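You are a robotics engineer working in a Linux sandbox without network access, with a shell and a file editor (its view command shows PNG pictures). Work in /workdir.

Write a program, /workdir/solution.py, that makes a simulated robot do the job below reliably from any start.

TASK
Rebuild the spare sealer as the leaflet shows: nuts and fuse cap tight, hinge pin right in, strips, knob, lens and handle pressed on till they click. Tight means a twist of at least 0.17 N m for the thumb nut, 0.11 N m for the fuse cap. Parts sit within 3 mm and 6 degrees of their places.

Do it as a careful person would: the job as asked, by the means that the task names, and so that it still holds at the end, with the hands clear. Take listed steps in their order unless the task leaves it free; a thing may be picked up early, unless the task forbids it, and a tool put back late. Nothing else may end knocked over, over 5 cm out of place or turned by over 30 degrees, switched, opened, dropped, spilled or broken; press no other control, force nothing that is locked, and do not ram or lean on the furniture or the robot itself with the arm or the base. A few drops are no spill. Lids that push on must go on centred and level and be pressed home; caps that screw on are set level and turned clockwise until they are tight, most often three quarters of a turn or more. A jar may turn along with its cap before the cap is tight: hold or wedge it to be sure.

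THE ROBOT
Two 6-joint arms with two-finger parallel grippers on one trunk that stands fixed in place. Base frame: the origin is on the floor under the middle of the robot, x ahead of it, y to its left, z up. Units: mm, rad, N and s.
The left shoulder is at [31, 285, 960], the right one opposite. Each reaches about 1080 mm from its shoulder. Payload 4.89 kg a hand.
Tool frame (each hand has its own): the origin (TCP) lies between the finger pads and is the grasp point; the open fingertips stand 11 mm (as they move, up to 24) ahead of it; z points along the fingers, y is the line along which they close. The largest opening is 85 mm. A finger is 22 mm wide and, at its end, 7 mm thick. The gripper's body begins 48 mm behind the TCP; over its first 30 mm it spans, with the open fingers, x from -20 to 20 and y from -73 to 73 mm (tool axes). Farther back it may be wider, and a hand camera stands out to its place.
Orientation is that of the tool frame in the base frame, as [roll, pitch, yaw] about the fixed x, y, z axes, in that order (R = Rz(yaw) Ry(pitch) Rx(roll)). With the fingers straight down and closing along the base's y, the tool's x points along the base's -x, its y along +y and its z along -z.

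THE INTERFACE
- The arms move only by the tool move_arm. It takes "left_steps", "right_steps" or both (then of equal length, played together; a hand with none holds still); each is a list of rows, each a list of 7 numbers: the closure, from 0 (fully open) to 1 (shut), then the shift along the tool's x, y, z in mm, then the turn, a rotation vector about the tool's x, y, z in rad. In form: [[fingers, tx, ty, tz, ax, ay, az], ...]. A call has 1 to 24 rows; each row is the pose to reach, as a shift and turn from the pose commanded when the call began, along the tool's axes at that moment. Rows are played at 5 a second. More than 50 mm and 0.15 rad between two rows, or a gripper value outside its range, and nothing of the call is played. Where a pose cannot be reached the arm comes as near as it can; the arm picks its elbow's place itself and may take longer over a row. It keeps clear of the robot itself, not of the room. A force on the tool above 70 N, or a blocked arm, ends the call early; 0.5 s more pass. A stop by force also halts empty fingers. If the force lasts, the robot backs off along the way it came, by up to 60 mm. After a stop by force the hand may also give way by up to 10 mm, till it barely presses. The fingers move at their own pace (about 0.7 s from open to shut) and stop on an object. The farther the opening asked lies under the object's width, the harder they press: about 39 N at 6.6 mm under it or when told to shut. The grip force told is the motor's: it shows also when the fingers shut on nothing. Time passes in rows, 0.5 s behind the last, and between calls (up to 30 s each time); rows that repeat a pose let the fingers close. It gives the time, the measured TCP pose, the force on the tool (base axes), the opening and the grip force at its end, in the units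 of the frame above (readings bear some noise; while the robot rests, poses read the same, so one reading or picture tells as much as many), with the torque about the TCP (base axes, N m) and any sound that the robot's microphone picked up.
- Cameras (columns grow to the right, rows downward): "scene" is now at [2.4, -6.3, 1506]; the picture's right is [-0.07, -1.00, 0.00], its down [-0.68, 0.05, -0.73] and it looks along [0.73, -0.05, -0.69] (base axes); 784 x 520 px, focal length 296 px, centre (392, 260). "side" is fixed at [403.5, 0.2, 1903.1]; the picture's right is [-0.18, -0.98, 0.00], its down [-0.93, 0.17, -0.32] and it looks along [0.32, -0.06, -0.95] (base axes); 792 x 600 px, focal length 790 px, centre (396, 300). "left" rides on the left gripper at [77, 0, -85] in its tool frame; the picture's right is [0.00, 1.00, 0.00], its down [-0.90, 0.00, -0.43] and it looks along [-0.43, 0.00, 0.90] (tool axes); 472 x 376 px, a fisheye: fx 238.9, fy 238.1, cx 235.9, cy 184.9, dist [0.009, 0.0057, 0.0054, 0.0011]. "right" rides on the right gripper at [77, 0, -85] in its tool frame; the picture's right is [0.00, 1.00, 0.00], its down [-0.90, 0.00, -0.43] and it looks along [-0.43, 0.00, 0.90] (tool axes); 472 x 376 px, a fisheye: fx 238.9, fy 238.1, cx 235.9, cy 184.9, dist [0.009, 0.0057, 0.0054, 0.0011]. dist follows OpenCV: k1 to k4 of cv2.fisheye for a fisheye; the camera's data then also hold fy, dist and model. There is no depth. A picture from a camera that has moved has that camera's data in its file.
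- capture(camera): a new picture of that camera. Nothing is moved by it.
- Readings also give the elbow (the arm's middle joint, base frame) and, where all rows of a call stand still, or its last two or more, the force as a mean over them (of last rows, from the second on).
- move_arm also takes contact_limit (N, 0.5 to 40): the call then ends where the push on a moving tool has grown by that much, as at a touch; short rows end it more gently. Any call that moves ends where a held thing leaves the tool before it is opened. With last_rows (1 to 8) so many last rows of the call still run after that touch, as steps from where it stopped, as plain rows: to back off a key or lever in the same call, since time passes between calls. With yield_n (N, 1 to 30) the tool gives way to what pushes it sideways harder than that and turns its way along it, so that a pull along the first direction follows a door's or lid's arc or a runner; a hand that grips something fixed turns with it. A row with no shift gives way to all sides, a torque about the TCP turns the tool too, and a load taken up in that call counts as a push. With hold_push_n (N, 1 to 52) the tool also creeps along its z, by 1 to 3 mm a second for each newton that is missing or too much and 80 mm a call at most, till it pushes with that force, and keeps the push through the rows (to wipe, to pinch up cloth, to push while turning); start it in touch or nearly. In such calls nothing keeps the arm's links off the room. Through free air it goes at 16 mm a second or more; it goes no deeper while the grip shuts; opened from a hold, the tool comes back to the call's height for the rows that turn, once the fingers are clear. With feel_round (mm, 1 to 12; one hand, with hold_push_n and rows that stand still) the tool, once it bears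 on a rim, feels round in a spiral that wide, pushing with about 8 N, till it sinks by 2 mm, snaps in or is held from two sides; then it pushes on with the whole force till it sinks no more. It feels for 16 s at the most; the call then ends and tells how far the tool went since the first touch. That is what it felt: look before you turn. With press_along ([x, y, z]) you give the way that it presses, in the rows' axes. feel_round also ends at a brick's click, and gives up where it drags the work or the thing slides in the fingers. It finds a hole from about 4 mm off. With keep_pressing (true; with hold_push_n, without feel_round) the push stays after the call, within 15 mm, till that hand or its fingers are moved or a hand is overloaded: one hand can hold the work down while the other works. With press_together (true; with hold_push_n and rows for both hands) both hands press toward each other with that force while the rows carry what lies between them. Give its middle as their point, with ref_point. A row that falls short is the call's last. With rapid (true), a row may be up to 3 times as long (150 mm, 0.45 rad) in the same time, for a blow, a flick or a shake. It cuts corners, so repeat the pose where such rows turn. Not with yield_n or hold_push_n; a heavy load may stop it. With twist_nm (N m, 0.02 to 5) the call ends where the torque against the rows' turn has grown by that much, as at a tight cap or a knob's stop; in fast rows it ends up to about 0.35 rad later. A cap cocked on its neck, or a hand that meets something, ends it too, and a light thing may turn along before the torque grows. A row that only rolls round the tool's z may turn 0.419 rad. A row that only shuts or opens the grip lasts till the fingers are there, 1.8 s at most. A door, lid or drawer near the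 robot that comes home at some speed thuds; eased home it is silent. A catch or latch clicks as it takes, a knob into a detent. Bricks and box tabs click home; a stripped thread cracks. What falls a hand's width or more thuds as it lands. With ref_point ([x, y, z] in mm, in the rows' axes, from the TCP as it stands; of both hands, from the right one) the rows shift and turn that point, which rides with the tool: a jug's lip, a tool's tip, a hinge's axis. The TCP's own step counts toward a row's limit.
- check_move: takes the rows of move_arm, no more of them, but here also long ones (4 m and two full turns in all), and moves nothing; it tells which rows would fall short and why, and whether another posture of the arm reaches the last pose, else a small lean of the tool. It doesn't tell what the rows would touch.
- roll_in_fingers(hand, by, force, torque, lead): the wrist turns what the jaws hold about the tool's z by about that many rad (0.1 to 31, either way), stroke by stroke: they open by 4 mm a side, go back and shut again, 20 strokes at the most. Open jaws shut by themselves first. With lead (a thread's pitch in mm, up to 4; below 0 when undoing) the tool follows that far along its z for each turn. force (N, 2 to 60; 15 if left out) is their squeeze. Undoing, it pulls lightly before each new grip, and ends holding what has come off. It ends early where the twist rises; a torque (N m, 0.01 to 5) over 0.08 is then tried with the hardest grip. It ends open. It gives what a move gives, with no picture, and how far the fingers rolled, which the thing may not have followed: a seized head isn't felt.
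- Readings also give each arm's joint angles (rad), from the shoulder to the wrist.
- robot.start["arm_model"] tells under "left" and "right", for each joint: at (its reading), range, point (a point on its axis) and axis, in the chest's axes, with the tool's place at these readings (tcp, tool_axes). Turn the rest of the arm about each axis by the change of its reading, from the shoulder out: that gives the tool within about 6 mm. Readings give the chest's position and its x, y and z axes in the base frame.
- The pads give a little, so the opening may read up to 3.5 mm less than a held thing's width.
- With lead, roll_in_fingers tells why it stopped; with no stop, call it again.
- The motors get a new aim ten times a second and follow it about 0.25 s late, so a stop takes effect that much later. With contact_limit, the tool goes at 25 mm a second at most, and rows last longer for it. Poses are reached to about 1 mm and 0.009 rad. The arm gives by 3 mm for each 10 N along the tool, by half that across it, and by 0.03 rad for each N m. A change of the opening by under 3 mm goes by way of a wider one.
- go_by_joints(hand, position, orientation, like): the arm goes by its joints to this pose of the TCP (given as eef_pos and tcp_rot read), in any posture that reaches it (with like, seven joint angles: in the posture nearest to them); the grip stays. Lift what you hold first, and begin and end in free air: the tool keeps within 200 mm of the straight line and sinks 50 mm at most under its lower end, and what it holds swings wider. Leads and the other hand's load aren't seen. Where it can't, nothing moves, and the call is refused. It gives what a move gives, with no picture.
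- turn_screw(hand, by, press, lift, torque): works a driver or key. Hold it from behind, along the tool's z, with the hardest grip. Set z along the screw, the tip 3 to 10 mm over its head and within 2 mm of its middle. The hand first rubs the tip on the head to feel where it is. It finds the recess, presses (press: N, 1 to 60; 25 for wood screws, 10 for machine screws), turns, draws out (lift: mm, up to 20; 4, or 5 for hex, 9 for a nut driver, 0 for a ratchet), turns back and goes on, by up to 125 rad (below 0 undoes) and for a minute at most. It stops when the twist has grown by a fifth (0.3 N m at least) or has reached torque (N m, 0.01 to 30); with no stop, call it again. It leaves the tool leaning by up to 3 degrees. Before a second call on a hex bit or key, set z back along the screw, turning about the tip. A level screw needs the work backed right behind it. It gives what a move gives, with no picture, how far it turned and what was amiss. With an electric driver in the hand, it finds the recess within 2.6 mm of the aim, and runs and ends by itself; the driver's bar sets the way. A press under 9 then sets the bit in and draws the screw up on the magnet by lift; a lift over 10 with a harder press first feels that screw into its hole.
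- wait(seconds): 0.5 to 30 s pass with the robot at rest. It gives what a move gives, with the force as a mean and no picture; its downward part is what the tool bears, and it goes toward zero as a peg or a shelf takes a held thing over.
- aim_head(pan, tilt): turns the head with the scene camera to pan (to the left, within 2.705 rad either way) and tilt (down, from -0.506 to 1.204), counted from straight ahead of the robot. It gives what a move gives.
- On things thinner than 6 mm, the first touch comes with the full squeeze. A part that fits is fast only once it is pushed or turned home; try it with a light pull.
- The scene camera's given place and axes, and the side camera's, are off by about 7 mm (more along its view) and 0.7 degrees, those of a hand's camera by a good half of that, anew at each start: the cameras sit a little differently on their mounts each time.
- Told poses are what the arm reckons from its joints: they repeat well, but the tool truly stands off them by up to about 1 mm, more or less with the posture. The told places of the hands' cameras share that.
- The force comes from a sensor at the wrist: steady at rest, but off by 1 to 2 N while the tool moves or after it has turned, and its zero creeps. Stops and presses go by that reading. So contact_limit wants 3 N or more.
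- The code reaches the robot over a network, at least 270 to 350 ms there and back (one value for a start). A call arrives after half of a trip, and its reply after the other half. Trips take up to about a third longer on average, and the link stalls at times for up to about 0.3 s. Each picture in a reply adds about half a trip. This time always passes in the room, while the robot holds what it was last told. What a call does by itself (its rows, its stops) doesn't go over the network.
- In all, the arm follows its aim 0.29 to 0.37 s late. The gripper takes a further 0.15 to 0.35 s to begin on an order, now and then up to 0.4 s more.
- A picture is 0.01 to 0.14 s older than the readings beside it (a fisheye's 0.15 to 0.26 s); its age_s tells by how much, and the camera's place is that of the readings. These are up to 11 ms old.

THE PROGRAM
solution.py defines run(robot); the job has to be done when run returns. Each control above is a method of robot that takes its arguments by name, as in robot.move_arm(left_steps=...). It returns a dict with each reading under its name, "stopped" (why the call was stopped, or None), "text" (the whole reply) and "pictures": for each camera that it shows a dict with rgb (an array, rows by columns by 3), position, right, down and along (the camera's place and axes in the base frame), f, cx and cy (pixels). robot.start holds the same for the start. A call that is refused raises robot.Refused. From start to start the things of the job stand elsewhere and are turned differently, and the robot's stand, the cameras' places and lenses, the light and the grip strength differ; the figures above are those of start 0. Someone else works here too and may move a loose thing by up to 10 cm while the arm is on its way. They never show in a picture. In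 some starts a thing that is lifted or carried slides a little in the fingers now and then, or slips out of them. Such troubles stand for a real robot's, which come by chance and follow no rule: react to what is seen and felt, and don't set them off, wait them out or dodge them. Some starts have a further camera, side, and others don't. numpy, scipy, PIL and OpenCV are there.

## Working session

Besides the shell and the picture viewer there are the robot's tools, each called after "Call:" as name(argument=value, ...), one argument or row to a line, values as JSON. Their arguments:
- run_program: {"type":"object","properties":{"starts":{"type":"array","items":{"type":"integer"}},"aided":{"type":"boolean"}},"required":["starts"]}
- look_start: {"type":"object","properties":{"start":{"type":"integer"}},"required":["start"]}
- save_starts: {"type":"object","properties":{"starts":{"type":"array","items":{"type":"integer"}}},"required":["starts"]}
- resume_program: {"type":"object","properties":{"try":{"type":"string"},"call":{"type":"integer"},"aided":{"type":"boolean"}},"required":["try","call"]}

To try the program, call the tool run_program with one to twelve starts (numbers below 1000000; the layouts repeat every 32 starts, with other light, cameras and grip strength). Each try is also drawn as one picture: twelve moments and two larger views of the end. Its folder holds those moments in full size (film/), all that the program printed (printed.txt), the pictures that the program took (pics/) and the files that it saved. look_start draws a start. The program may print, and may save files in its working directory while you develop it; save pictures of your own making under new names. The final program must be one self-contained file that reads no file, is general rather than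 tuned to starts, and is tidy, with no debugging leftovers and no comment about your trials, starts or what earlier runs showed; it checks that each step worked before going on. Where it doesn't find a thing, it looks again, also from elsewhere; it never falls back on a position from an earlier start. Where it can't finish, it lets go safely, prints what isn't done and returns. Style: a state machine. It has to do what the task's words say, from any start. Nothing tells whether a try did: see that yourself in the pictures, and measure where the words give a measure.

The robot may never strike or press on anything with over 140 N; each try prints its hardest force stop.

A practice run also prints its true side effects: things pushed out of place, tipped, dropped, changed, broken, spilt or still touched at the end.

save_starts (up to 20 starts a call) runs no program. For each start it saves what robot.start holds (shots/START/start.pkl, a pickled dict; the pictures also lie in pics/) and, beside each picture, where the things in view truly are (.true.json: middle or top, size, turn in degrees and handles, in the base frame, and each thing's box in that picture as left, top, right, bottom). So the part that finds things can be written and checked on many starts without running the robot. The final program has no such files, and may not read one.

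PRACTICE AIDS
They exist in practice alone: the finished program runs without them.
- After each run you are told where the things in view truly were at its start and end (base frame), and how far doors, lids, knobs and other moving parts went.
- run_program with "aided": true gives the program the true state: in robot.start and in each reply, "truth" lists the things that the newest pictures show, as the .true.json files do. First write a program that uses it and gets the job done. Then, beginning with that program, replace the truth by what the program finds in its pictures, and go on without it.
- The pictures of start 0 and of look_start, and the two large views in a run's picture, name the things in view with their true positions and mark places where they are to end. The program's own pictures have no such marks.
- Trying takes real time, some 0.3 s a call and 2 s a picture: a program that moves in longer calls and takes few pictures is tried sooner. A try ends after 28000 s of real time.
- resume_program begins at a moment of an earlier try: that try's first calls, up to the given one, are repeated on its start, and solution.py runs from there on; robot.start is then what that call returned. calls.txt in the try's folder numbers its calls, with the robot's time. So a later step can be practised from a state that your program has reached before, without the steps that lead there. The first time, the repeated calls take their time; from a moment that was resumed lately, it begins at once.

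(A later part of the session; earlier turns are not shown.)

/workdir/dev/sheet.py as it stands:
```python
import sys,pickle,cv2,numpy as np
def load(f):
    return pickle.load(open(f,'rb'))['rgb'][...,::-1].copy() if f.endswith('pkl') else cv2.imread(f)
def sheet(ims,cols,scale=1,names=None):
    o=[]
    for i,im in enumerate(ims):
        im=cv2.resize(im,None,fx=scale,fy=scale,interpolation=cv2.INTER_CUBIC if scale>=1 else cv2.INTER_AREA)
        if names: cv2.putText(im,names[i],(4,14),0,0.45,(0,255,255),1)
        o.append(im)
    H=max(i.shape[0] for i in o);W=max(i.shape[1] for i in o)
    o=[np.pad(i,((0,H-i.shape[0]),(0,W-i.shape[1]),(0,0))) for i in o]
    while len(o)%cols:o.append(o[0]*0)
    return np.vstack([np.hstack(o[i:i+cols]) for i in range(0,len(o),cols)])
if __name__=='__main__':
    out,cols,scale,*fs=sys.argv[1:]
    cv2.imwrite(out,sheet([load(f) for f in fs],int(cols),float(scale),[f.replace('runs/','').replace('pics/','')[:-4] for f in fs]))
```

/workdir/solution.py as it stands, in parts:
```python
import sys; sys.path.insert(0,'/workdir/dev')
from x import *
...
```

View /workdir/v/a.png

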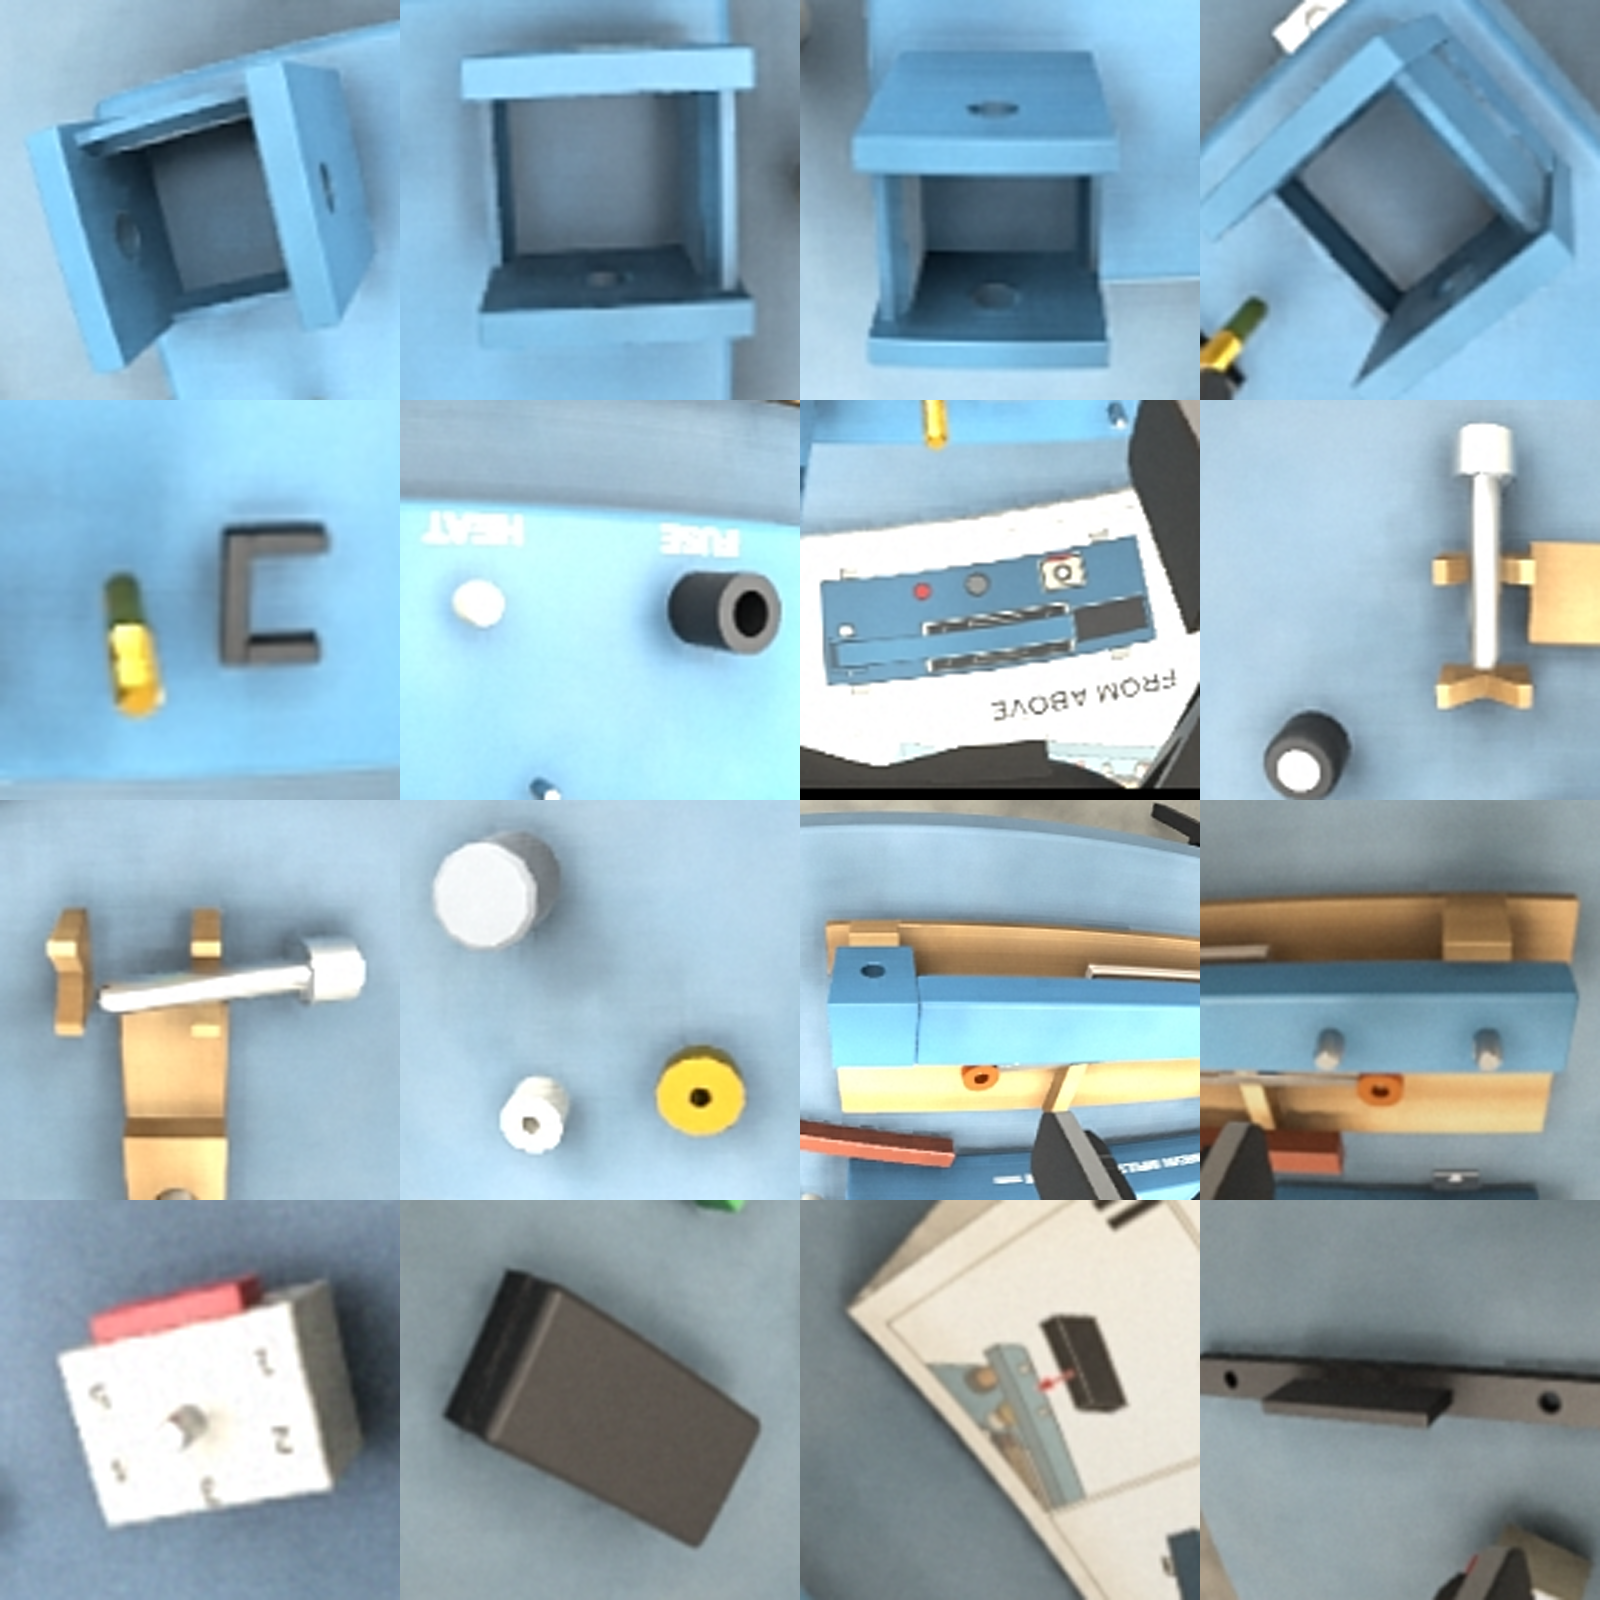

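```bash
cd /workdir; cat > dev/p1_shapes.py <<'E'
import cv2
import numpy as np
from scipy.spatial.transform import Rotation

cv2.setNumThreads(1)

# --------------------------------------------------------------------------
# Poses: 4 x 4 matrices, mm and rad
# --------------------------------------------------------------------------
X, Y, Z = np.eye(3)
DEG = np.pi / 180


def turn(vector):
    return cv2.Rodrigues(np.asarray(vector, float))[0]


def turn_vector(R):
    return Rotation.from_matrix(R).as_rotvec()


def pose(p=(0, 0, 0), R=None):
    T = np.eye(4)
    T[:3, 3] = p
    if R is not None:
        T[:3, :3] = R
    return T


def flat(x, y, z, yaw=0.0):
    return pose((x, y, z), turn(Z * yaw))


def inverse(T):
    return pose(-T[:3, :3].T @ T[:3, 3], T[:3, :3].T)


def apply(T, points):
    return np.asarray(points) @ T[:3, :3].T + T[:3, 3]


def shifted(T, shift):
    return pose(T[:3, 3] + shift, T[:3, :3])


def about(point, vector):
    """The motion that turns by a rotation vector about a point."""
    R = turn(vector)
    return pose(point - R @ point, R)


def yaw_of(T):
    return np.arctan2(T[1, 0], T[0, 0])


def wrap(angle):
    return (angle + np.pi) % (2 * np.pi) - np.pi


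def norm(v):
    return np.sqrt(np.sum(np.square(v), axis=-1))


def unit(v):
    return v / np.maximum(norm(v), 1e-9)[..., None]


# --------------------------------------------------------------------------
# Shapes made of boxes and cylinders
# --------------------------------------------------------------------------
class Solid:
    """A box, or a cylinder along its own z. A solid of no colour only adds its outline."""

    def __init__(self, T, half, is_round, colour):
        self.T, self.half, self.is_round, self.colour = T, np.array(half, float), is_round, colour

    def edges(self):
        """Points on the sharp edges, and the edges' directions there."""
        points, ways = [], []
        if self.is_round:
            a = np.linspace(0, 2 * np.pi, int(np.clip(3 * self.half[0], 12, 32)), endpoint=False)
            ring = np.c_[np.cos(a), np.sin(a), 0 * a]
            for z in {-self.half[2], self.half[2]}:
                points.append(ring * self.half[0] + Z * z)
                ways.append(np.cross(Z, ring))
        else:
            for i, way in enumerate(np.eye(3)):
                n = int(min(self.half[i] / 1.4, 8 + self.half[i] / 5))
                along = ((np.arange(n) + 1) / (n + 1) * 2 - 1)[:, None] * way
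                for a, b in ((1, 1), (1, -1), (-1, 1), (-1, -1)):
                    points.append((along + np.roll((0, a, b), i)) * self.half)
                    ways.append(np.tile(way, (n, 1)))
        return apply(self.T, np.vstack(points)), np.vstack(ways) @ self.T[:3, :3].T

    def flanks(self, eye):
        """Points on the two lines that bound a cylinder as seen from the eye."""
        e = apply(inverse(self.T), eye)
        r, n = self.half[0], int(min(self.half[2] / 1.2, 14))
        spread = np.arccos(min(r / max(norm(e[:2]), 1e-6), 1))
        a = np.repeat(np.arctan2(e[1], e[0]) + np.array([-spread, spread]), n)
        z = np.tile(((np.arange(n) + 1) / (n + 1) * 2 - 1) * self.half[2], 2)
        return apply(self.T, np.c_[r * np.cos(a), r * np.sin(a), z]), np.tile(self.T[:3, 2], (2 * n, 1))


def box(x, y, z, colour):
    """A box from three spans; a single number is a width about zero."""
    spans = np.array([(-s / 2, s / 2) if np.isscalar(s) else sorted(s) for s in (x, y, z)])
    return Solid(pose(spans.mean(1)), np.ptp(spans, axis=1) / 2, False, colour)


def rod(diameter, span, colour, at=(0, 0, 0), axis=Z):
    """A cylinder over a span along an axis through a point."""
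    R = turn(np.cross(Z, axis) * np.pi / 2)
    return Solid(pose(np.array(at) + axis * np.mean(span), R),
                 (diameter / 2, diameter / 2, abs(span[1] - span[0]) / 2), True, colour)


class Shape:
    def __init__(self, *solids):
        self.solids = solids
        self.R = np.array([s.T[:3, :3] for s in solids])
        self.centre = np.array([s.T[:3, 3] for s in solids])
        self.half = np.array([s.half for s in solids])
        self.is_round = np.array([s.is_round for s in solids])
        self.sharp = None

    def moved(self, T):
        return [Solid(T @ s.T, s.half, s.is_round, s.colour) for s in self.solids]

    def cast(self, eye, rays, grow=0.0):
        """For each solid and ray: the multiple of the ray at which it enters (inf: it misses)."""
        o = np.einsum('kij,ki->kj', self.R, eye - self.centre)[:, None].astype(np.float32)
        d = rays.astype(np.float32) @ self.R.astype(np.float32) + np.float32(1e-9)
        half = np.maximum(self.half + grow, 0.01)[:, None].astype(np.float32)
        mid, span = -o / d, half / np.abs(d)
        k = self.is_round
        if k.any():
            dd = d[k, :, 0] ** 2 + d[k, :, 1] ** 2
            miss = (o[k, :, 0] * d[k, :, 1] - o[k, :, 1] * d[k, :, 0]) ** 2 / dd
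            chord = (half[k, :, 0] ** 2 - miss) / dd
            mid[k, :, 0] = mid[k, :, 1] = -(o[k, :, 0] * d[k, :, 0] + o[k, :, 1] * d[k, :, 1]) / dd
            span[k, :, 0] = span[k, :, 1] = np.sign(chord) * np.sqrt(np.abs(chord))
        a, b = mid - span, mid + span
        enter = np.maximum(np.maximum(a[..., 0], a[..., 1]), a[..., 2])
        leave = np.minimum(np.minimum(b[..., 0], b[..., 1]), b[..., 2])
        return np.where((enter <= leave) & (enter > 0), enter, np.inf)

    def outline(self, eye):
        """The edge points that the eye sees, and the edges' directions."""
        if self.sharp is None:
            self.sharp = [s.edges() for s in self.solids]
        pieces = self.sharp + [s.flanks(eye) for s in self.solids if s.is_round]
        points, ways = (np.vstack(p) for p in zip(*pieces))
        seen = self.cast(eye, points - eye, -0.15).min(0) > 1 - 0.3 / norm(points - eye)
        return points[seen], ways[seen]
E
cat > dev/meas.py <<'E'
import sys; sys.path.insert(0,'/workdir/dev')
from p1_shapes import *
import pickle,glob,json
from sheet import sheet
np.set_printoptions(precision=2,suppress=True,linewidth=170)
class View:
    def __init__(s,p):
        s.p=p; s.rgb=p['rgb']; s.img=cv2.GaussianBlur(np.sqrt(s.rgb.astype('f4')*255),(0,0),0.6)
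        R=Rotation.from_matrix(np.c_[p['right'],p['down'],p['along']]).as_matrix()
        s.told=pose(p['position'],R); s.C=s.told
    def project(s,P,C=None):
        q=apply(inverse(s.C if C is None else C),P); r=np.maximum(norm(q[...,:2]),1e-9); t=np.arctan2(r,q[...,2]); p=s.p
        td=t*np.polyval([*p['dist'][::-1],1],t*t)
        return q[...,:2]*(td/r)[...,None]*[p['f'],p['fy']]+[p['cx']+OFF,p['cy']+OFF]
    def sample(s,uv,img=None):
        return cv2.remap(s.img if img is None else img,uv[...,0].astype('f4'),uv[...,1].astype('f4'),cv2.INTER_LINEAR)
OFF=0.
def search(v,P,W,rad):
    uv=v.project(P); t=unit(v.project(P+W*0.2)-uv); n=t[:,::-1]*[1,-1]
    ok=v.sample(uv[None],v.free)[0]>0.99
    s=np.arange(-rad-1,rad+1.01,0.5)
    g=uv[:,None]+s[None,:,None]*n[:,None]
    prof=sum(v.sample(g+k*t[:,None]) for k in (-1,0,1))/3
    G=norm(prof[:,2:]-prof[:,:-2]); s=s[1:-1]
    peak=(G[:,1:-1]>=G[:,2:])&(G[:,1:-1]>G[:,:-2])
    sc=peak*np.sqrt(G[:,1:-1])*np.exp(-0.5*(s[1:-1]/rad*1.3)**2)
    j=sc.argmax(1)+1; i=np.arange(len(j))
    a,b,c=G[i,j-1],G[i,j],G[i,j+1]
    off=s[j]+0.25*(a-c)/np.minimum(a-2*b+c,-1e-6)
    ok&=(sc.max(1)>0)&(b>3)
    return ok,uv+off[:,None]*n,n,np.minimum(b/15,1)
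def D(x): return pose(x[:3],turn(np.array(x[3:6])/100))
def load(run,hand,idx):
    fs=sorted(glob.glob(f'/workdir/runs/{run}/{hand}??.pkl')); vs=[View(pickle.load(open(f,'rb'))) for f in fs]
    br=np.median([v.rgb.max(2) for v in vs],0); free=cv2.erode((br>np.median(br[50:200,100:380])*0.7).astype('f4'),np.ones((11,11)),borderValue=0)
    for v in vs: v.free=free; v.key=(run,hand)
    return [vs[i] for i in idx]
def adjust(build,dims,free,obs,params,fixed=(),rads=(6,4,3,2,2,1.5),prior=0.3):
    """obs: list of (view, posekey); params: dict key->vec6 ; pose = base[key]@D"""
    keys=[k for k in params if k not in fixed]
    def unpack(x):
        d=dict(dims); d.update(zip(free,x)); pr=dict(params)
        for i,k in enumerate(keys): pr[k]=x[len(free)+6*i:][:6]
        return d,pr
    x=np.r_[[dims[k] for k in free],*[params[k] for k in keys]].astype(float); x0=x.copy()
    pw=np.r_[[prior]*len(free),*[[.02]*6 if isinstance(k,tuple) else [.01,.01,30,30,30,.01] for k in keys]]
    for rad in rads:
        d,pr=unpack(x); sh=build(d); M=[]
        for v,k in obs:
            v.C=v.told@D(pr[v.key]); T=D(pr[k]); eye=apply(inverse(T),v.C[:3,3])
            pts=[];ws=[];ids=[]
            for i,so in enumerate(sh.solids):
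                for P,W in [so.edges()]+([so.flanks(eye)] if so.is_round else []): pts.append(P);ws.append(W);ids+=[i]*len(P)
            P=np.vstack(pts);W=np.vstack(ws);ids=np.array(ids)
            seen=sh.cast(eye,P-eye,-.15).min(0)>1-.3/norm(P-eye); seen&=norm(P-eye)<330
            P,W,ids=P[seen],W[seen],ids[seen]
            if len(P)==0: M.append(None);continue
            ok,uv,n,w=search(v,apply(T,P),W@T[:3,:3].T,rad)
            loc=np.einsum('nij,ni->nj',sh.R[ids],P-sh.centre[ids])/np.maximum(sh.half[ids],1e-6)
            M.append((ids[ok],loc[ok],uv[ok],n[ok],w[ok]))
        def res(x):
            d,pr=unpack(x); sh=build(d); o=[]
            for (v,k),m in zip(obs,M):
                if m is None: continue
                ids,loc,uv,n,w=m
                P=np.einsum('nij,nj->ni',sh.R[ids],loc*sh.half[ids])+sh.centre[ids]
                o.append(((v.project(apply(D(pr[k]),P),v.told@D(pr[v.key]))-uv)*n).sum(1))
            return np.concatenate(o)
        w0=np.concatenate([m[4] for m in M if m]); r=res(x)
        J=np.array([(res(x+e*.05)-r)/.05 for e in np.eye(len(x))]).T; dx=0*x
        for it in range(6):
            rr=r+J@dx; w=w0/(1+(rr/(0.25*rad))**2)
            dx=-np.linalg.solve(J.T@(J*w[:,None])+np.diag(pw**2),J.T@(w*r)+pw**2*(x-x0))
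        x=x+dx
    print('n',len(r),'median res',np.median(np.abs(rr)).round(3))
    d,pr=unpack(x); dims.update(d); params.update(pr)
    for v,k in obs: v.C=v.told@D(pr[v.key])
def draw(v,sh,T,centre=None,r=None,size=400):
    P,W=sh.outline(apply(inverse(T),v.C[:3,3])); uv=v.project(apply(T,P))
    if centre is None: c=(uv.max(0)+uv.min(0))/2; r=r or np.ptp(uv,axis=0).max()/2+8
    else: c=v.project(apply(T,np.array(centre,float)))
    k=size/2/r; A=np.array([[k,0,size/2-k*c[0]],[0,k,size/2-k*c[1]]])
    im=cv2.warpAffine(v.rgb[...,::-1].copy(),A,(size,size),flags=cv2.INTER_CUBIC)
    for q in (uv-c)*k+size/2: cv2.circle(im,tuple(np.round(q*16).astype(int)),14,(0,0,255),-1,cv2.LINE_AA,4)
    return im
E
cat > /tmp/m1.py <<'E'
import sys; sys.path.insert(0,'/workdir/dev')
from meas import *
from types import SimpleNamespace as NS
dims=dict(dx=130,dy=380,H=45,lx=30,sy1=136,sy2=-104,sd=6,sh=31,ui1=117,ui2=-85,uw=3,ug=15.5,ul=11,uh=8,px1=9,px2=51,py1=76,py2=-44,pd=5,ph=8,by=174,bo=24,bi=17,bh=13,
 tx=-36,ty=98,ta=33,tb=45,tw=3,th=12,fx=-38,fy=0,fo=20,fi=11,fh=28,Lx=-38,Ly=-66,Ld=10,Lh=10,cy=-166,cw=44,ci=31,ct=7,ch=50,ew=32,et=4,eh1=20,eh2=30,hz=32,hd=9,hy=-166)
def build(d):
    d=NS(**d);H=d.H;S=[box(d.dx,d.dy,(0,H),0)]
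    for y in (d.sy1,d.sy2): S.append(rod(d.sd,(H,H+d.sh),0,(d.lx,y,0)))
    for y,s in ((d.ui1,1),(d.ui2,-1)):
        S.append(box((d.lx-d.ug/2-d.uw,d.lx+d.ug/2+d.uw),(y,y+s*d.uw),(H,H+d.uh),0))
        for t in (1,-1): S.append(box((d.lx+t*d.ug/2,d.lx+t*(d.ug/2+d.uw)),(y+s*d.uw,y-s*d.ul),(H,H+d.uh),0))
    for x in (d.px1,d.px2):
        for y in (d.py1,d.py2): S.append(rod(d.pd,(H,H+d.ph),0,(x,y,0)))
    S+=[rod(d.bo,(H,H+d.bh),0,(d.lx,d.by,0)),rod(d.bi,(H+d.bh,)*2,0,(d.lx,d.by,0)),rod(d.fo,(H,H+d.fh),0,(d.fx,d.fy,0)),rod(d.fi,(H+d.fh,)*2,0,(d.fx,d.fy,0)),rod(d.Ld,(H,H+d.Lh),0,(d.Lx,d.Ly,0))]
    for t in (1,-1):
        S.append(box((d.tx+t*d.ta/2,d.tx+t*(d.ta/2+d.tw)),(d.ty-d.tb/2-d.tw,d.ty+d.tb/2+d.tw),(H,H+d.th),0))
        S.append(box((d.tx-d.ta/2-d.tw,d.tx+d.ta/2+d.tw),(d.ty+t*d.tb/2,d.ty+t*(d.tb/2+d.tw)),(H,H+d.th),0))
        S.append(box((d.lx+t*d.ci/2,d.lx+t*(d.ci/2+d.ct)),(d.cy-d.cw/2,d.cy+d.cw/2),(H,H+d.ch),0))
        S.append(box((d.lx-d.ci/2,d.lx+d.ci/2),(d.cy+t*d.ew/2,d.cy+t*(d.ew/2+d.et)),(H,H+(d.eh1 if t>0 else d.eh2)),0))
        for e in (0,d.ct): S.append(rod(d.hd,(t*(d.ci/2+e),)*2,0,(d.lx,d.hy,H+d.hz),X))
    return Shape(*S)
obs=[];params={}
for run,y in (('004_start0',-110),('004_start2',-110),('004_start5',-210)):
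    params[run]=np.array([870,y,740,0,0,0.])
    for h in 'rl':
        obs+=[(v,run) for v in load(run,h,[0,1,2,3,4,5,6,7,13 if h=='r' else 14])]; params[(run,h)]=np.zeros(6)
adjust(build,dims,['H'],obs,params,rads=(10,8,6,4))
free=[k for k in dims if k not in('fy','fx')]
adjust(build,dims,free,obs,params,rads=(5,4,3,3,2,2,1.5))
print({k:round(float(v),1) for k,v in dims.items()}); print(params)
pickle.dump((dims,params),open('/tmp/m1.pkl','wb'))
sh=build(dims)
cv2.imwrite('v/a.png',sheet([draw(obs[i][0],sh,D(params[obs[i][1]]),c,r,500) for i,c,r in [(2,(30,-140,70),90),(5,(30,-140,70),90),(6,(30,-150,70),80),(3,(-10,-30,50),90),(32,(0,120,50),110),(28,(0,120,50),100)]],3))
E
time python3 /tmp/m1.py
```

```text
n 33901 median res 1.168
n 29918 median res 0.414
{'dx': 126.3, 'dy': 379.0, 'H': 49.8, 'lx': 29.7, 'sy1': 134.6, 'sy2': -105.1, 'sd': 5.3, 'sh': 29.7, 'ui1': 115.8, 'ui2': -86.4, 'uw': 3.3, 'ug': 15.2, 'ul': 11.9, 'uh': 5.2, 'px1': 8.7, 'px2': 50.6, 'py1': 74.7, 'py2': -45.2, 'pd': 4.3, 'ph': 8.5, 'by': 175.5, 'bo': 23.5, 'bi': 16.5, 'bh': 11.4, 'tx': -35.4, 'ty': 99.8, 'ta': 36.1, 'tb': 47.8, 'tw': 1.4, 'th': 9.5, 'fx': -38.0, 'fy': 0.0, 'fo': 19.5, 'fi': 9.9, 'fh': 23.7, 'Lx': -38.5, 'Ly': -65.0, 'Ld': 9.6, 'Lh': 8.2, 'cy': -164.3, 'cw': 48.3, 'ci': 32.5, 'ct': 5.4, 'ch': 44.0, 'ew': 34.8, 'et': 2.8, 'eh1': 18.4, 'eh2': 28.8, 'hz': 27.5, 'hd': 17.6, 'hy': -162.5}
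{'004_start0': array([ 863.11, -110.19,  740.03,   -0.02,   -0.08,    0.16]), ('004_start0', 'r'): array([ 1.9 , -1.67, 10.63, -0.35,  0.38, -0.27]), ('004_start0', 'l'): array([1.52, 4.24, 0.1 , 0.32, 0.4 , 0.24]), '004_start2': array([ 863.17, -109.79,  740.  ,   -0.03,   -0.1 ,    0.16]), ('004_start2', 'r'): array([ 1.64,  0.46,  9.94, -0.47, -0.38, -0.31]), ('004_start2', 'l'): array([-3.43, -0.06,  2.91,  0.22,  0.38, -0.62]), '004_start5': array([ 863.74, -209.55,  740.01,    0.02,   -0.07,    0.66]), ('004_start5', 'r'): array([1.98, 0.79, 7.59, 0.24, 0.38, 0.17]), ('004_start5', 'l'): array([ 0.7 , -1.97, -7.08, -0.11,  0.38, -0.49])}
real	0m13.653s
user	0m15.250s
sys	0m0.260s
```

View /workdir/v/a.png

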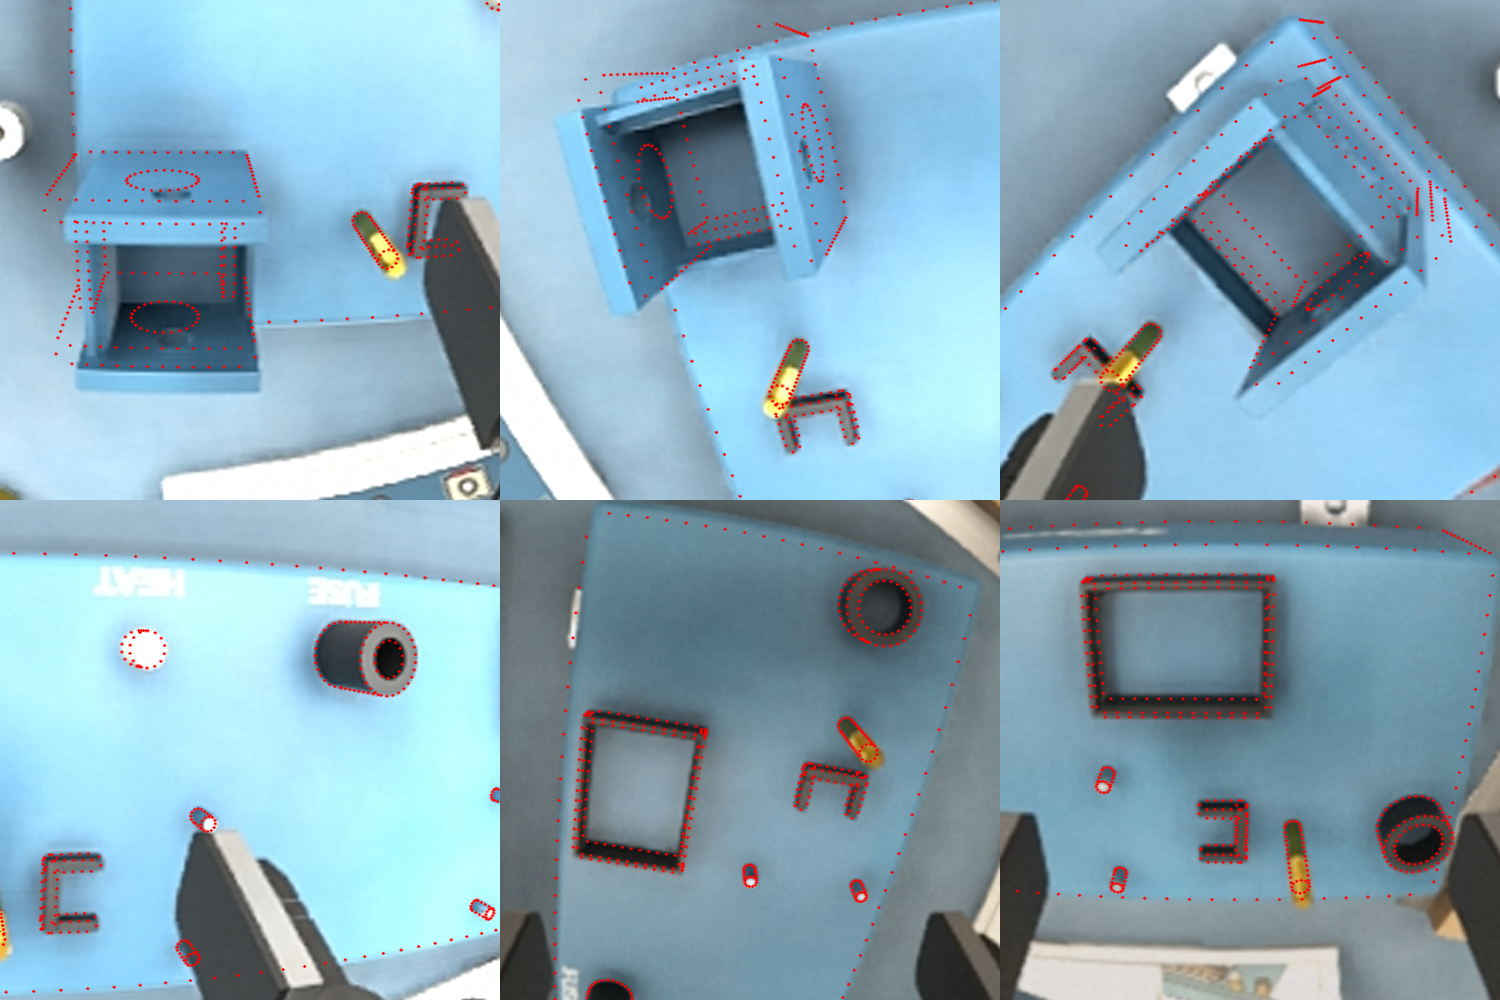

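```bash
cd /workdir; python3 - <<'E'
s=open('/tmp/m1.py').read()
s=s.replace("adjust(build,dims,['H'],obs,params,rads=(10,8,6,4))","""d0,params=pickle.load(open('/tmp/m1.pkl','rb'));dims.update(d0)
dims.update(dx=130,dy=380,sh=35,ta=33,tb=45,tw=3,th=10,cy=-165,cw=44,ci=31,ct=6,ch=56,ew=33,et=3,eh1=28,eh2=48,hz=36,hd=9,hy=-165)""")
s=s.replace("rads=(5,4,3,3,2,2,1.5)","rads=(3,3,2,2,2,1.5,1.5,1.5)").replace("open('/tmp/m1.pkl','wb')","open('/tmp/m2.pkl','wb')")
open('/tmp/m2.py','w').write(s)
E
time python3 /tmp/m2.py
```

```text
n 29769 median res 0.372
{'dx': 126.4, 'dy': 377.9, 'H': 49.9, 'lx': 29.7, 'sy1': 134.8, 'sy2': -105.0, 'sd': 5.3, 'sh': 35.0, 'ui1': 115.9, 'ui2': -86.2, 'uw': 3.4, 'ug': 15.2, 'ul': 11.9, 'uh': 5.0, 'px1': 8.7, 'px2': 50.6, 'py1': 74.9, 'py2': -45.0, 'pd': 4.3, 'ph': 8.3, 'by': 175.8, 'bo': 23.7, 'bi': 16.6, 'bh': 11.3, 'tx': -35.3, 'ty': 99.9, 'ta': 33.4, 'tb': 45.2, 'tw': 2.7, 'th': 8.1, 'fx': -38.0, 'fy': 0.0, 'fo': 19.5, 'fi': 9.9, 'fh': 23.5, 'Lx': -38.5, 'Ly': -64.9, 'Ld': 9.6, 'Lh': 8.1, 'cy': -163.3, 'cw': 46.5, 'ci': 31.7, 'ct': 5.9, 'ch': 55.3, 'ew': 36.5, 'et': 0.2, 'eh1': 22.9, 'eh2': 46.4, 'hz': 36.4, 'hd': 5.7, 'hy': -165.8}
{'004_start0': array([ 863.04, -110.43,  740.04,   -0.03,   -0.09,    0.13]), ('004_start0', 'r'): array([ 1.75, -1.76, 10.85, -0.38,  0.4 , -0.31]), ('004_start0', 'l'): array([1.58, 4.01, 0.06, 0.26, 0.33, 0.24]), '004_start2': array([ 863.14, -109.93,  740.  ,    0.  ,   -0.12,    0.15]), ('004_start2', 'r'): array([ 1.55,  0.18, 10.08, -0.57, -0.36, -0.3 ]), ('004_start2', 'l'): array([-3.51, -0.04,  2.84,  0.24,  0.4 , -0.61]), '004_start5': array([ 863.67, -209.72,  740.01,    0.04,   -0.1 ,    0.58]), ('004_start5', 'r'): array([1.73, 0.71, 7.74, 0.25, 0.45, 0.16]), ('004_start5', 'l'): array([ 0.45, -1.86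, -7.52, -0.03,  0.49, -0.36])}
real	0m11.379s
user	0m12.600s
sys	0m0.251s
```

View /workdir/v/a.png

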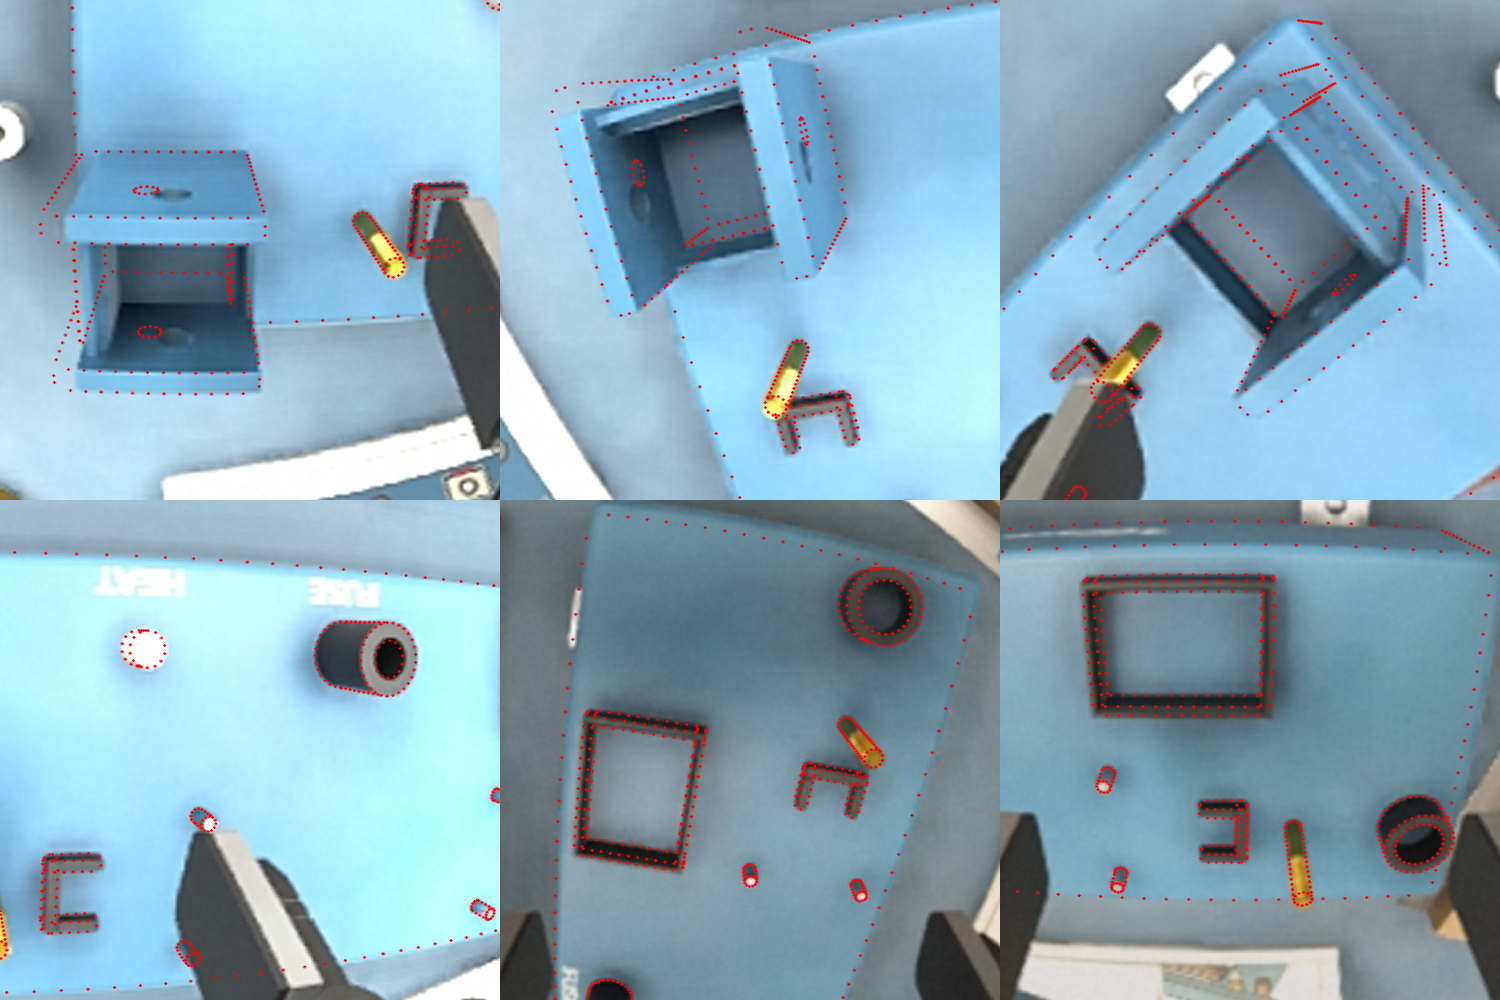

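```bash
cd /workdir; python3 - <<'E'
s=open('/tmp/m2.py').read()
s=s.replace("cy=-165,cw=44,ci=31,ct=6,ch=56,ew=33,et=3,eh1=28,eh2=48,hz=36,hd=9,hy=-165","cy=-160,cw=40,ci=31,ct=6,ch=56,ew=31,et=3,eh1=30,eh2=48,hz=38,hd=9,hy=-160,fl=22")
s=s.replace("    return Shape(*S)","    S.append(box((d.lx-d.ci/2,d.lx+d.ci/2),(d.cy-d.ew/2,d.cy+d.ew/2),(H,H+d.fl),0))\n    return Shape(*S)")
s=s.replace("[(2,(30,-140,70),90),(5,(30,-140,70),90),(6,(30,-150,70),80),(3,(-10,-30,50),90),(32,(0,120,50),110),(28,(0,120,50),100)]],3","[(2,(30,-160,80),60),(5,(30,-160,80),60),(6,(30,-160,80),60),(7,(30,-160,80),60)]],4").replace("c,r,500","c,r,400")
open('/tmp/m2.py','w').write(s)
E
time python3 /tmp/m2.py
cat > /tmp/m3.py <<'E'
import sys; sys.path.insert(0,'/workdir/dev')
from meas import *
from types import SimpleNamespace as NS
_,P0=pickle.load(open('/tmp/m2.pkl','rb'))
runs=['004_start0','004_start2','004_start5']
V={r:load(r,'r',range(14))+load(r,'l',range(15)) for r in runs}
def truth(r,name):
    s=r.split('start')[1]
    al={tuple(t['centre']):t for f in glob.glob(f'shots/{s}/pics/*.true.json') for t in json.load(open(f))['things'] if t['name']==name}
    return [(r,[t['centre'][0],t['centre'][1],t['foot_top_z'][0],0,0,np.radians(t['yaw'])*100]) for t in al.values() if t['tilt']==0]
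ims=[cv2.imread('v/a.png')[:,i*400:i*400+400] for i in range(4)]
def go(name,build,dims,inst=None,fixed=(),show=1,rads=(4,3,3,2,2,1.5),first=(5,3)):
    inst=inst or [i for r in runs for i in truth(r,name)]
    params={k:v for k,v in P0.items() if isinstance(k,tuple)}; fx=list(params); obs=[]
    for j,(r,p) in enumerate(inst):
        params[j]=np.array(p,float); obs+=[(v,j) for v in V[r]]
    b=lambda d:Shape(*build(NS(**d)))
    if first: adjust(b,dims,[],obs,params,fx,rads=first)
    else: fx=list(params)
    adjust(b,dims,[k for k in dims if k not in fixed],obs,params,fx,rads=rads)
    print(name,{k:round(float(v),1) for k,v in dims.items()}); print('   ',*[(params[j]-inst[j][1])[[0,1,5]] for j in range(len(inst))])
    def q(o):
        uv=o[0].project(params[o[1]][:3]); return norm(o[0].C[:3,3]-params[o[1]][:3])+norm(uv-[236,150])*0.7
    for v,j in sorted(obs,key=q)[:show]: ims.append(draw(v,b(dims),D(params[j])))
go('clamp strip',lambda d:[box(d.l,d.w,(0,d.h),0),box(d.fl,d.fw,(d.h,d.H),0)]+[rod(d.d,(d.h,d.h),0,(s*d.x,0,0)) for s in (1,-1)],dict(l=160,w=14,h=7,fl=60,fw=6,H=27,d=6,x=60),show=2)
go('glass cloth cover',lambda d:[box(d.l,d.w,(0,d.h),0),box(d.fl,d.fw,(d.h,d.H),0)]+[rod(d.d,(d.h,d.h),0,(s*d.x,t*d.y,0)) for s in (1,-1) for t in (1,-1)],dict(l=170,w=60,h=1,fl=170,fw=21,H=17,d=6,x=60,y=21))
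go('timer module',lambda d:[box(d.l,(d.y0,d.y1),(0,d.h),0),box(d.rl,(d.ry,d.y0),(d.r0,d.r1),0),rod(d.d,(d.h,d.H),0,(0,d.sy,0))],dict(l=44,y0=-13.5,y1=18.5,h=26,rl=30,ry=-18.5,r0=12,r1=22,d=6,H=35,sy=2.5),show=2)
go('timer knob',lambda d:[rod(d.d,(0,d.h),0),rod(d.d2,(d.h,d.H),0)],dict(d=22,h=17,d2=12,H=18))
go('fuse cap',lambda d:[rod(d.d,(0,d.h),0)],dict(d=28,h=28),show=0)
go('thumb nut',lambda d:[rod(d.d,(0,d.h),0),rod(d.b,(d.h,d.h),0)],dict(d=25,h=13,b=6),show=0)
go('ceramic bush',lambda d:[rod(d.d,(0,d.h),0),rod(d.b,(d.h,d.h),0)],dict(d=18,h=14,b=6),show=0)
go('rubber buffer',lambda d:[rod(d.d,(0,d.h),0)],dict(d=16,h=42),show=0)
go('hinge pin',lambda d:[rod(d.d,(d.a,d.b),0,(0,0,8),Y),rod(d.D,(d.c,d.a),0,(0,0,8),Y)],dict(d=8,D=16,a=-18,b=30.5,c=-30.5))
go('heating element',lambda d:[box(2*d.x-d.D,d.w,(d.z0,d.z0+1),0)]+[so for s in (1,-1) for so in (rod(d.D,(0,d.h),0,(s*d.x,0,0)),rod(d.b,(d.h,d.h),0,(s*d.x,0,0)))],dict(x=120,D=18,w=6,z0=0,h=6,b=6.5))
go('lens',lambda d:[rod(d.d,(0,d.h),0)],dict(d=19,h=16),inst=[('004_start0',[1003,-410,740,0,0,0]),('004_start2',[895,-352,740,0,0,0]),('004_start5',[920,-428,740,0,0,0])],first=(10,8,5,3))
go('handle',lambda d:[box(d.l,d.w,(0,d.h),0)],dict(l=80,w=38,h=24),inst=[('004_start0',[688,258,740,0,0,135]),('004_start2',[755,330,740,0,0,15]),('004_start5',[697,218,740,0,0,145])],first=(12,10,8,5,3))
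go('spare sealer arm',lambda d:[box((d.k0,d.k1),d.kw,(d.kz0,d.kz1),0),box((d.a,d.k0),d.w,(d.z0,d.z1),0),box((d.p0,d.p1),d.pw,(d.pz,d.z0),0)]+[rod(d.d,(d.z1,d.H),0,(x,0,0)) for x in (d.s1,d.s2)]+[rod(d.hd,(s*d.kw/2,)*2,0,(d.hx,0,d.hz),Y) for s in (1,-1)],
   dict(k0=153.5,k1=183.5,kw=30,kz0=10,kz1=42,a=-183.5,w=30,z0=24,z1=42,p0=-85,p1=75,pw=14,pz=0,d=7,H=52,s1=-163,s2=-118,hd=9,hx=168.5,hz=24),show=3)
cv2.imwrite('v/b.png',sheet(ims,4))
E
time python3 /tmp/m3.py | grep -v '^n '
```

```text
n 30623 median res 0.37
{'dx': 126.4, 'dy': 378.2, 'H': 50.0, 'lx': 29.8, 'sy1': 134.7, 'sy2': -105.0, 'sd': 5.3, 'sh': 34.9, 'ui1': 115.9, 'ui2': -86.2, 'uw': 3.4, 'ug': 15.2, 'ul': 11.9, 'uh': 5.0, 'px1': 8.7, 'px2': 50.6, 'py1': 74.9, 'py2': -45.1, 'pd': 4.3, 'ph': 8.3, 'by': 175.8, 'bo': 23.7, 'bi': 16.6, 'bh': 11.3, 'tx': -35.3, 'ty': 99.9, 'ta': 33.4, 'tb': 45.2, 'tw': 2.7, 'th': 8.1, 'fx': -38.0, 'fy': 0.0, 'fo': 19.5, 'fi': 9.9, 'fh': 23.5, 'Lx': -38.5, 'Ly': -64.9, 'Ld': 9.6, 'Lh': 8.1, 'cy': -160.7, 'cw': 41.3, 'ci': 31.7, 'ct': 6.0, 'ch': 55.3, 'ew': 30.8, 'et': 2.8, 'eh1': 28.2, 'eh2': 42.6, 'hz': 39.8, 'hd': 8.7, 'hy': -159.7, 'fl': 21.0}
{'004_start0': array([ 863.06, -110.36,  740.04,   -0.03,   -0.1 ,    0.15]), ('004_start0', 'r'): array([ 1.75, -1.73, 10.7 , -0.39,  0.4 , -0.3 ]), ('004_start0', 'l'): array([ 1.61,  4.  , -0.01,  0.24,  0.34,  0.22]), '004_start2': array([ 863.16, -109.91,  739.99,    0.01,   -0.12,    0.18]), ('004_start2', 'r'): array([ 1.47,  0.16, 10.  , -0.59, -0.34, -0.3 ]), ('004_start2', 'l'): array([-3.52, -0.01,  2.75,  0.24,  0.41, -0.62]), '004_start5': array([ 863.68, -209.68,  740.01,    0.03,   -0.1 ,    0.61]), ('004_start5', 'r'): array([1.78, 0.77, 7.65, 0.25, 0.44, 0.17]), ('004_start5', 'l'): array([ 0.45, -1.88, -7.56, -0.04,  0.5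 , -0.39])}
clamp strip {'l': 159.5, 'w': 13.8, 'h': 7.5, 'fl': 58.8, 'fw': 4.6, 'H': 26.0, 'd': 5.3, 'x': 60.0}
    [-1.01 -1.12  0.07] [-0.81 -0.97  0.6 ] [-1.24 -0.11  0.36] [-0.83 -0.47  0.02] [-0.81  0.39 -0.21] [-0.6   0.34  0.34]
glass cloth cover {'l': 169.7, 'w': 60.1, 'h': 1.1, 'fl': 170.0, 'fw': 21.9, 'H': 16.6, 'd': 5.9, 'x': 59.9, 'y': 21.0}
    [-1.04 -0.8  -0.45] [-0.7   0.26  0.94] [-1.26  0.85  0.29]
timer module {'l': 44.3, 'y0': -13.6, 'y1': 18.8, 'h': 25.5, 'rl': 28.1, 'ry': -18.6, 'r0': 14.8, 'r1': 20.8, 'd': 4.7, 'H': 35.2, 'sy': 2.5}
    [-1.33 -0.43 -0.77] [-0.74 -0.14 -0.61] [-0.57 -0.28 -1.83]
timer knob {'d': 22.2, 'h': 17.5, 'd2': 12.5, 'H': 17.6}
    [ 0.13  0.82 -9.24] [ 0.58 -0.14 -1.26] [ 2.19 -0.42  0.95]
fuse cap {'d': 26.6, 'h': 25.6}
    [ 0.24  0.68 13.1 ] [-0.05  0.21 19.54] [ 1.63  0.92 37.05]
thumb nut {'d': 24.2, 'h': 12.1, 'b': 5.2}
    [0.38 1.08 4.04] [ 0.79  0.83 19.45] [ 0.36 -0.27 13.71] [ 0.86  0.65 17.57] [ 2.04 -0.31 20.53] [ 1.75  0.1  12.55]
ceramic bush {'d': 18.5, 'h': 13.4, 'b': 5.5}
    [ 0.49  0.24 -9.76] [ -0.05   0.76 -14.45] [ 0.02  0.49 56.43] [ 0.58 -0.02  2.03] [ 1.83 -0.12 -2.74] [1.04 0.09 0.65]
rubber buffer {'d': 15.2, 'h': 40.9}
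    [-0.13  0.92 21.65] [0.51 0.25 8.58] [ 0.34  0.   30.91]
hinge pin {'d': 4.7, 'D': 14.1, 'a': -17.6, 'b': 29.8, 'c': -30.1}
    [ 2.27  0.56 -3.61]
heating element {'x': 120.1, 'D': 17.9, 'w': 5.2, 'z0': -0.2, 'h': 5.6, 'b': 6.4}
    [-0.17 -0.22  0.17] [ 0.23 -0.79 -0.01]
lens {'d': 18.0, 'h': 12.6}
    [ 4.6  -2.77  1.2 ] [ 2.67 -1.   15.22] [2.2  2.2  0.58]
handle {'l': 83.2, 'w': 38.8, 'h': 20.6}
    [ 5.12 -5.37 -1.35] [2.34 8.3  6.02] [-3.63 -9.05 -5.84]
spare sealer arm {'k0': 153.7, 'k1': 183.0, 'kw': 29.7, 'kz0': 3.9, 'kz1': 41.3, 'a': -182.6, 'w': 29.0, 'z0': 24.6, 'z1': 40.9, 'p0': -86.0, 'p1': 73.1, 'pw': 11.6, 'pz': -0.2, 'd': 5.7, 'H': 51.9, 's1': -163.9, 's2': -114.4, 'hd': 7.7, 'hx': 168.4, 'hz': 21.7}
    [-0.35  0.36  0.17] [-0.2  -0.02  0.2 ] [ 0.42 -1.17  0.51]
real	0m11.377s
user	0m12.748s
sys	0m0.192s

real	0m16.954s
user	0m22.654s
sys	0m0.127s
```

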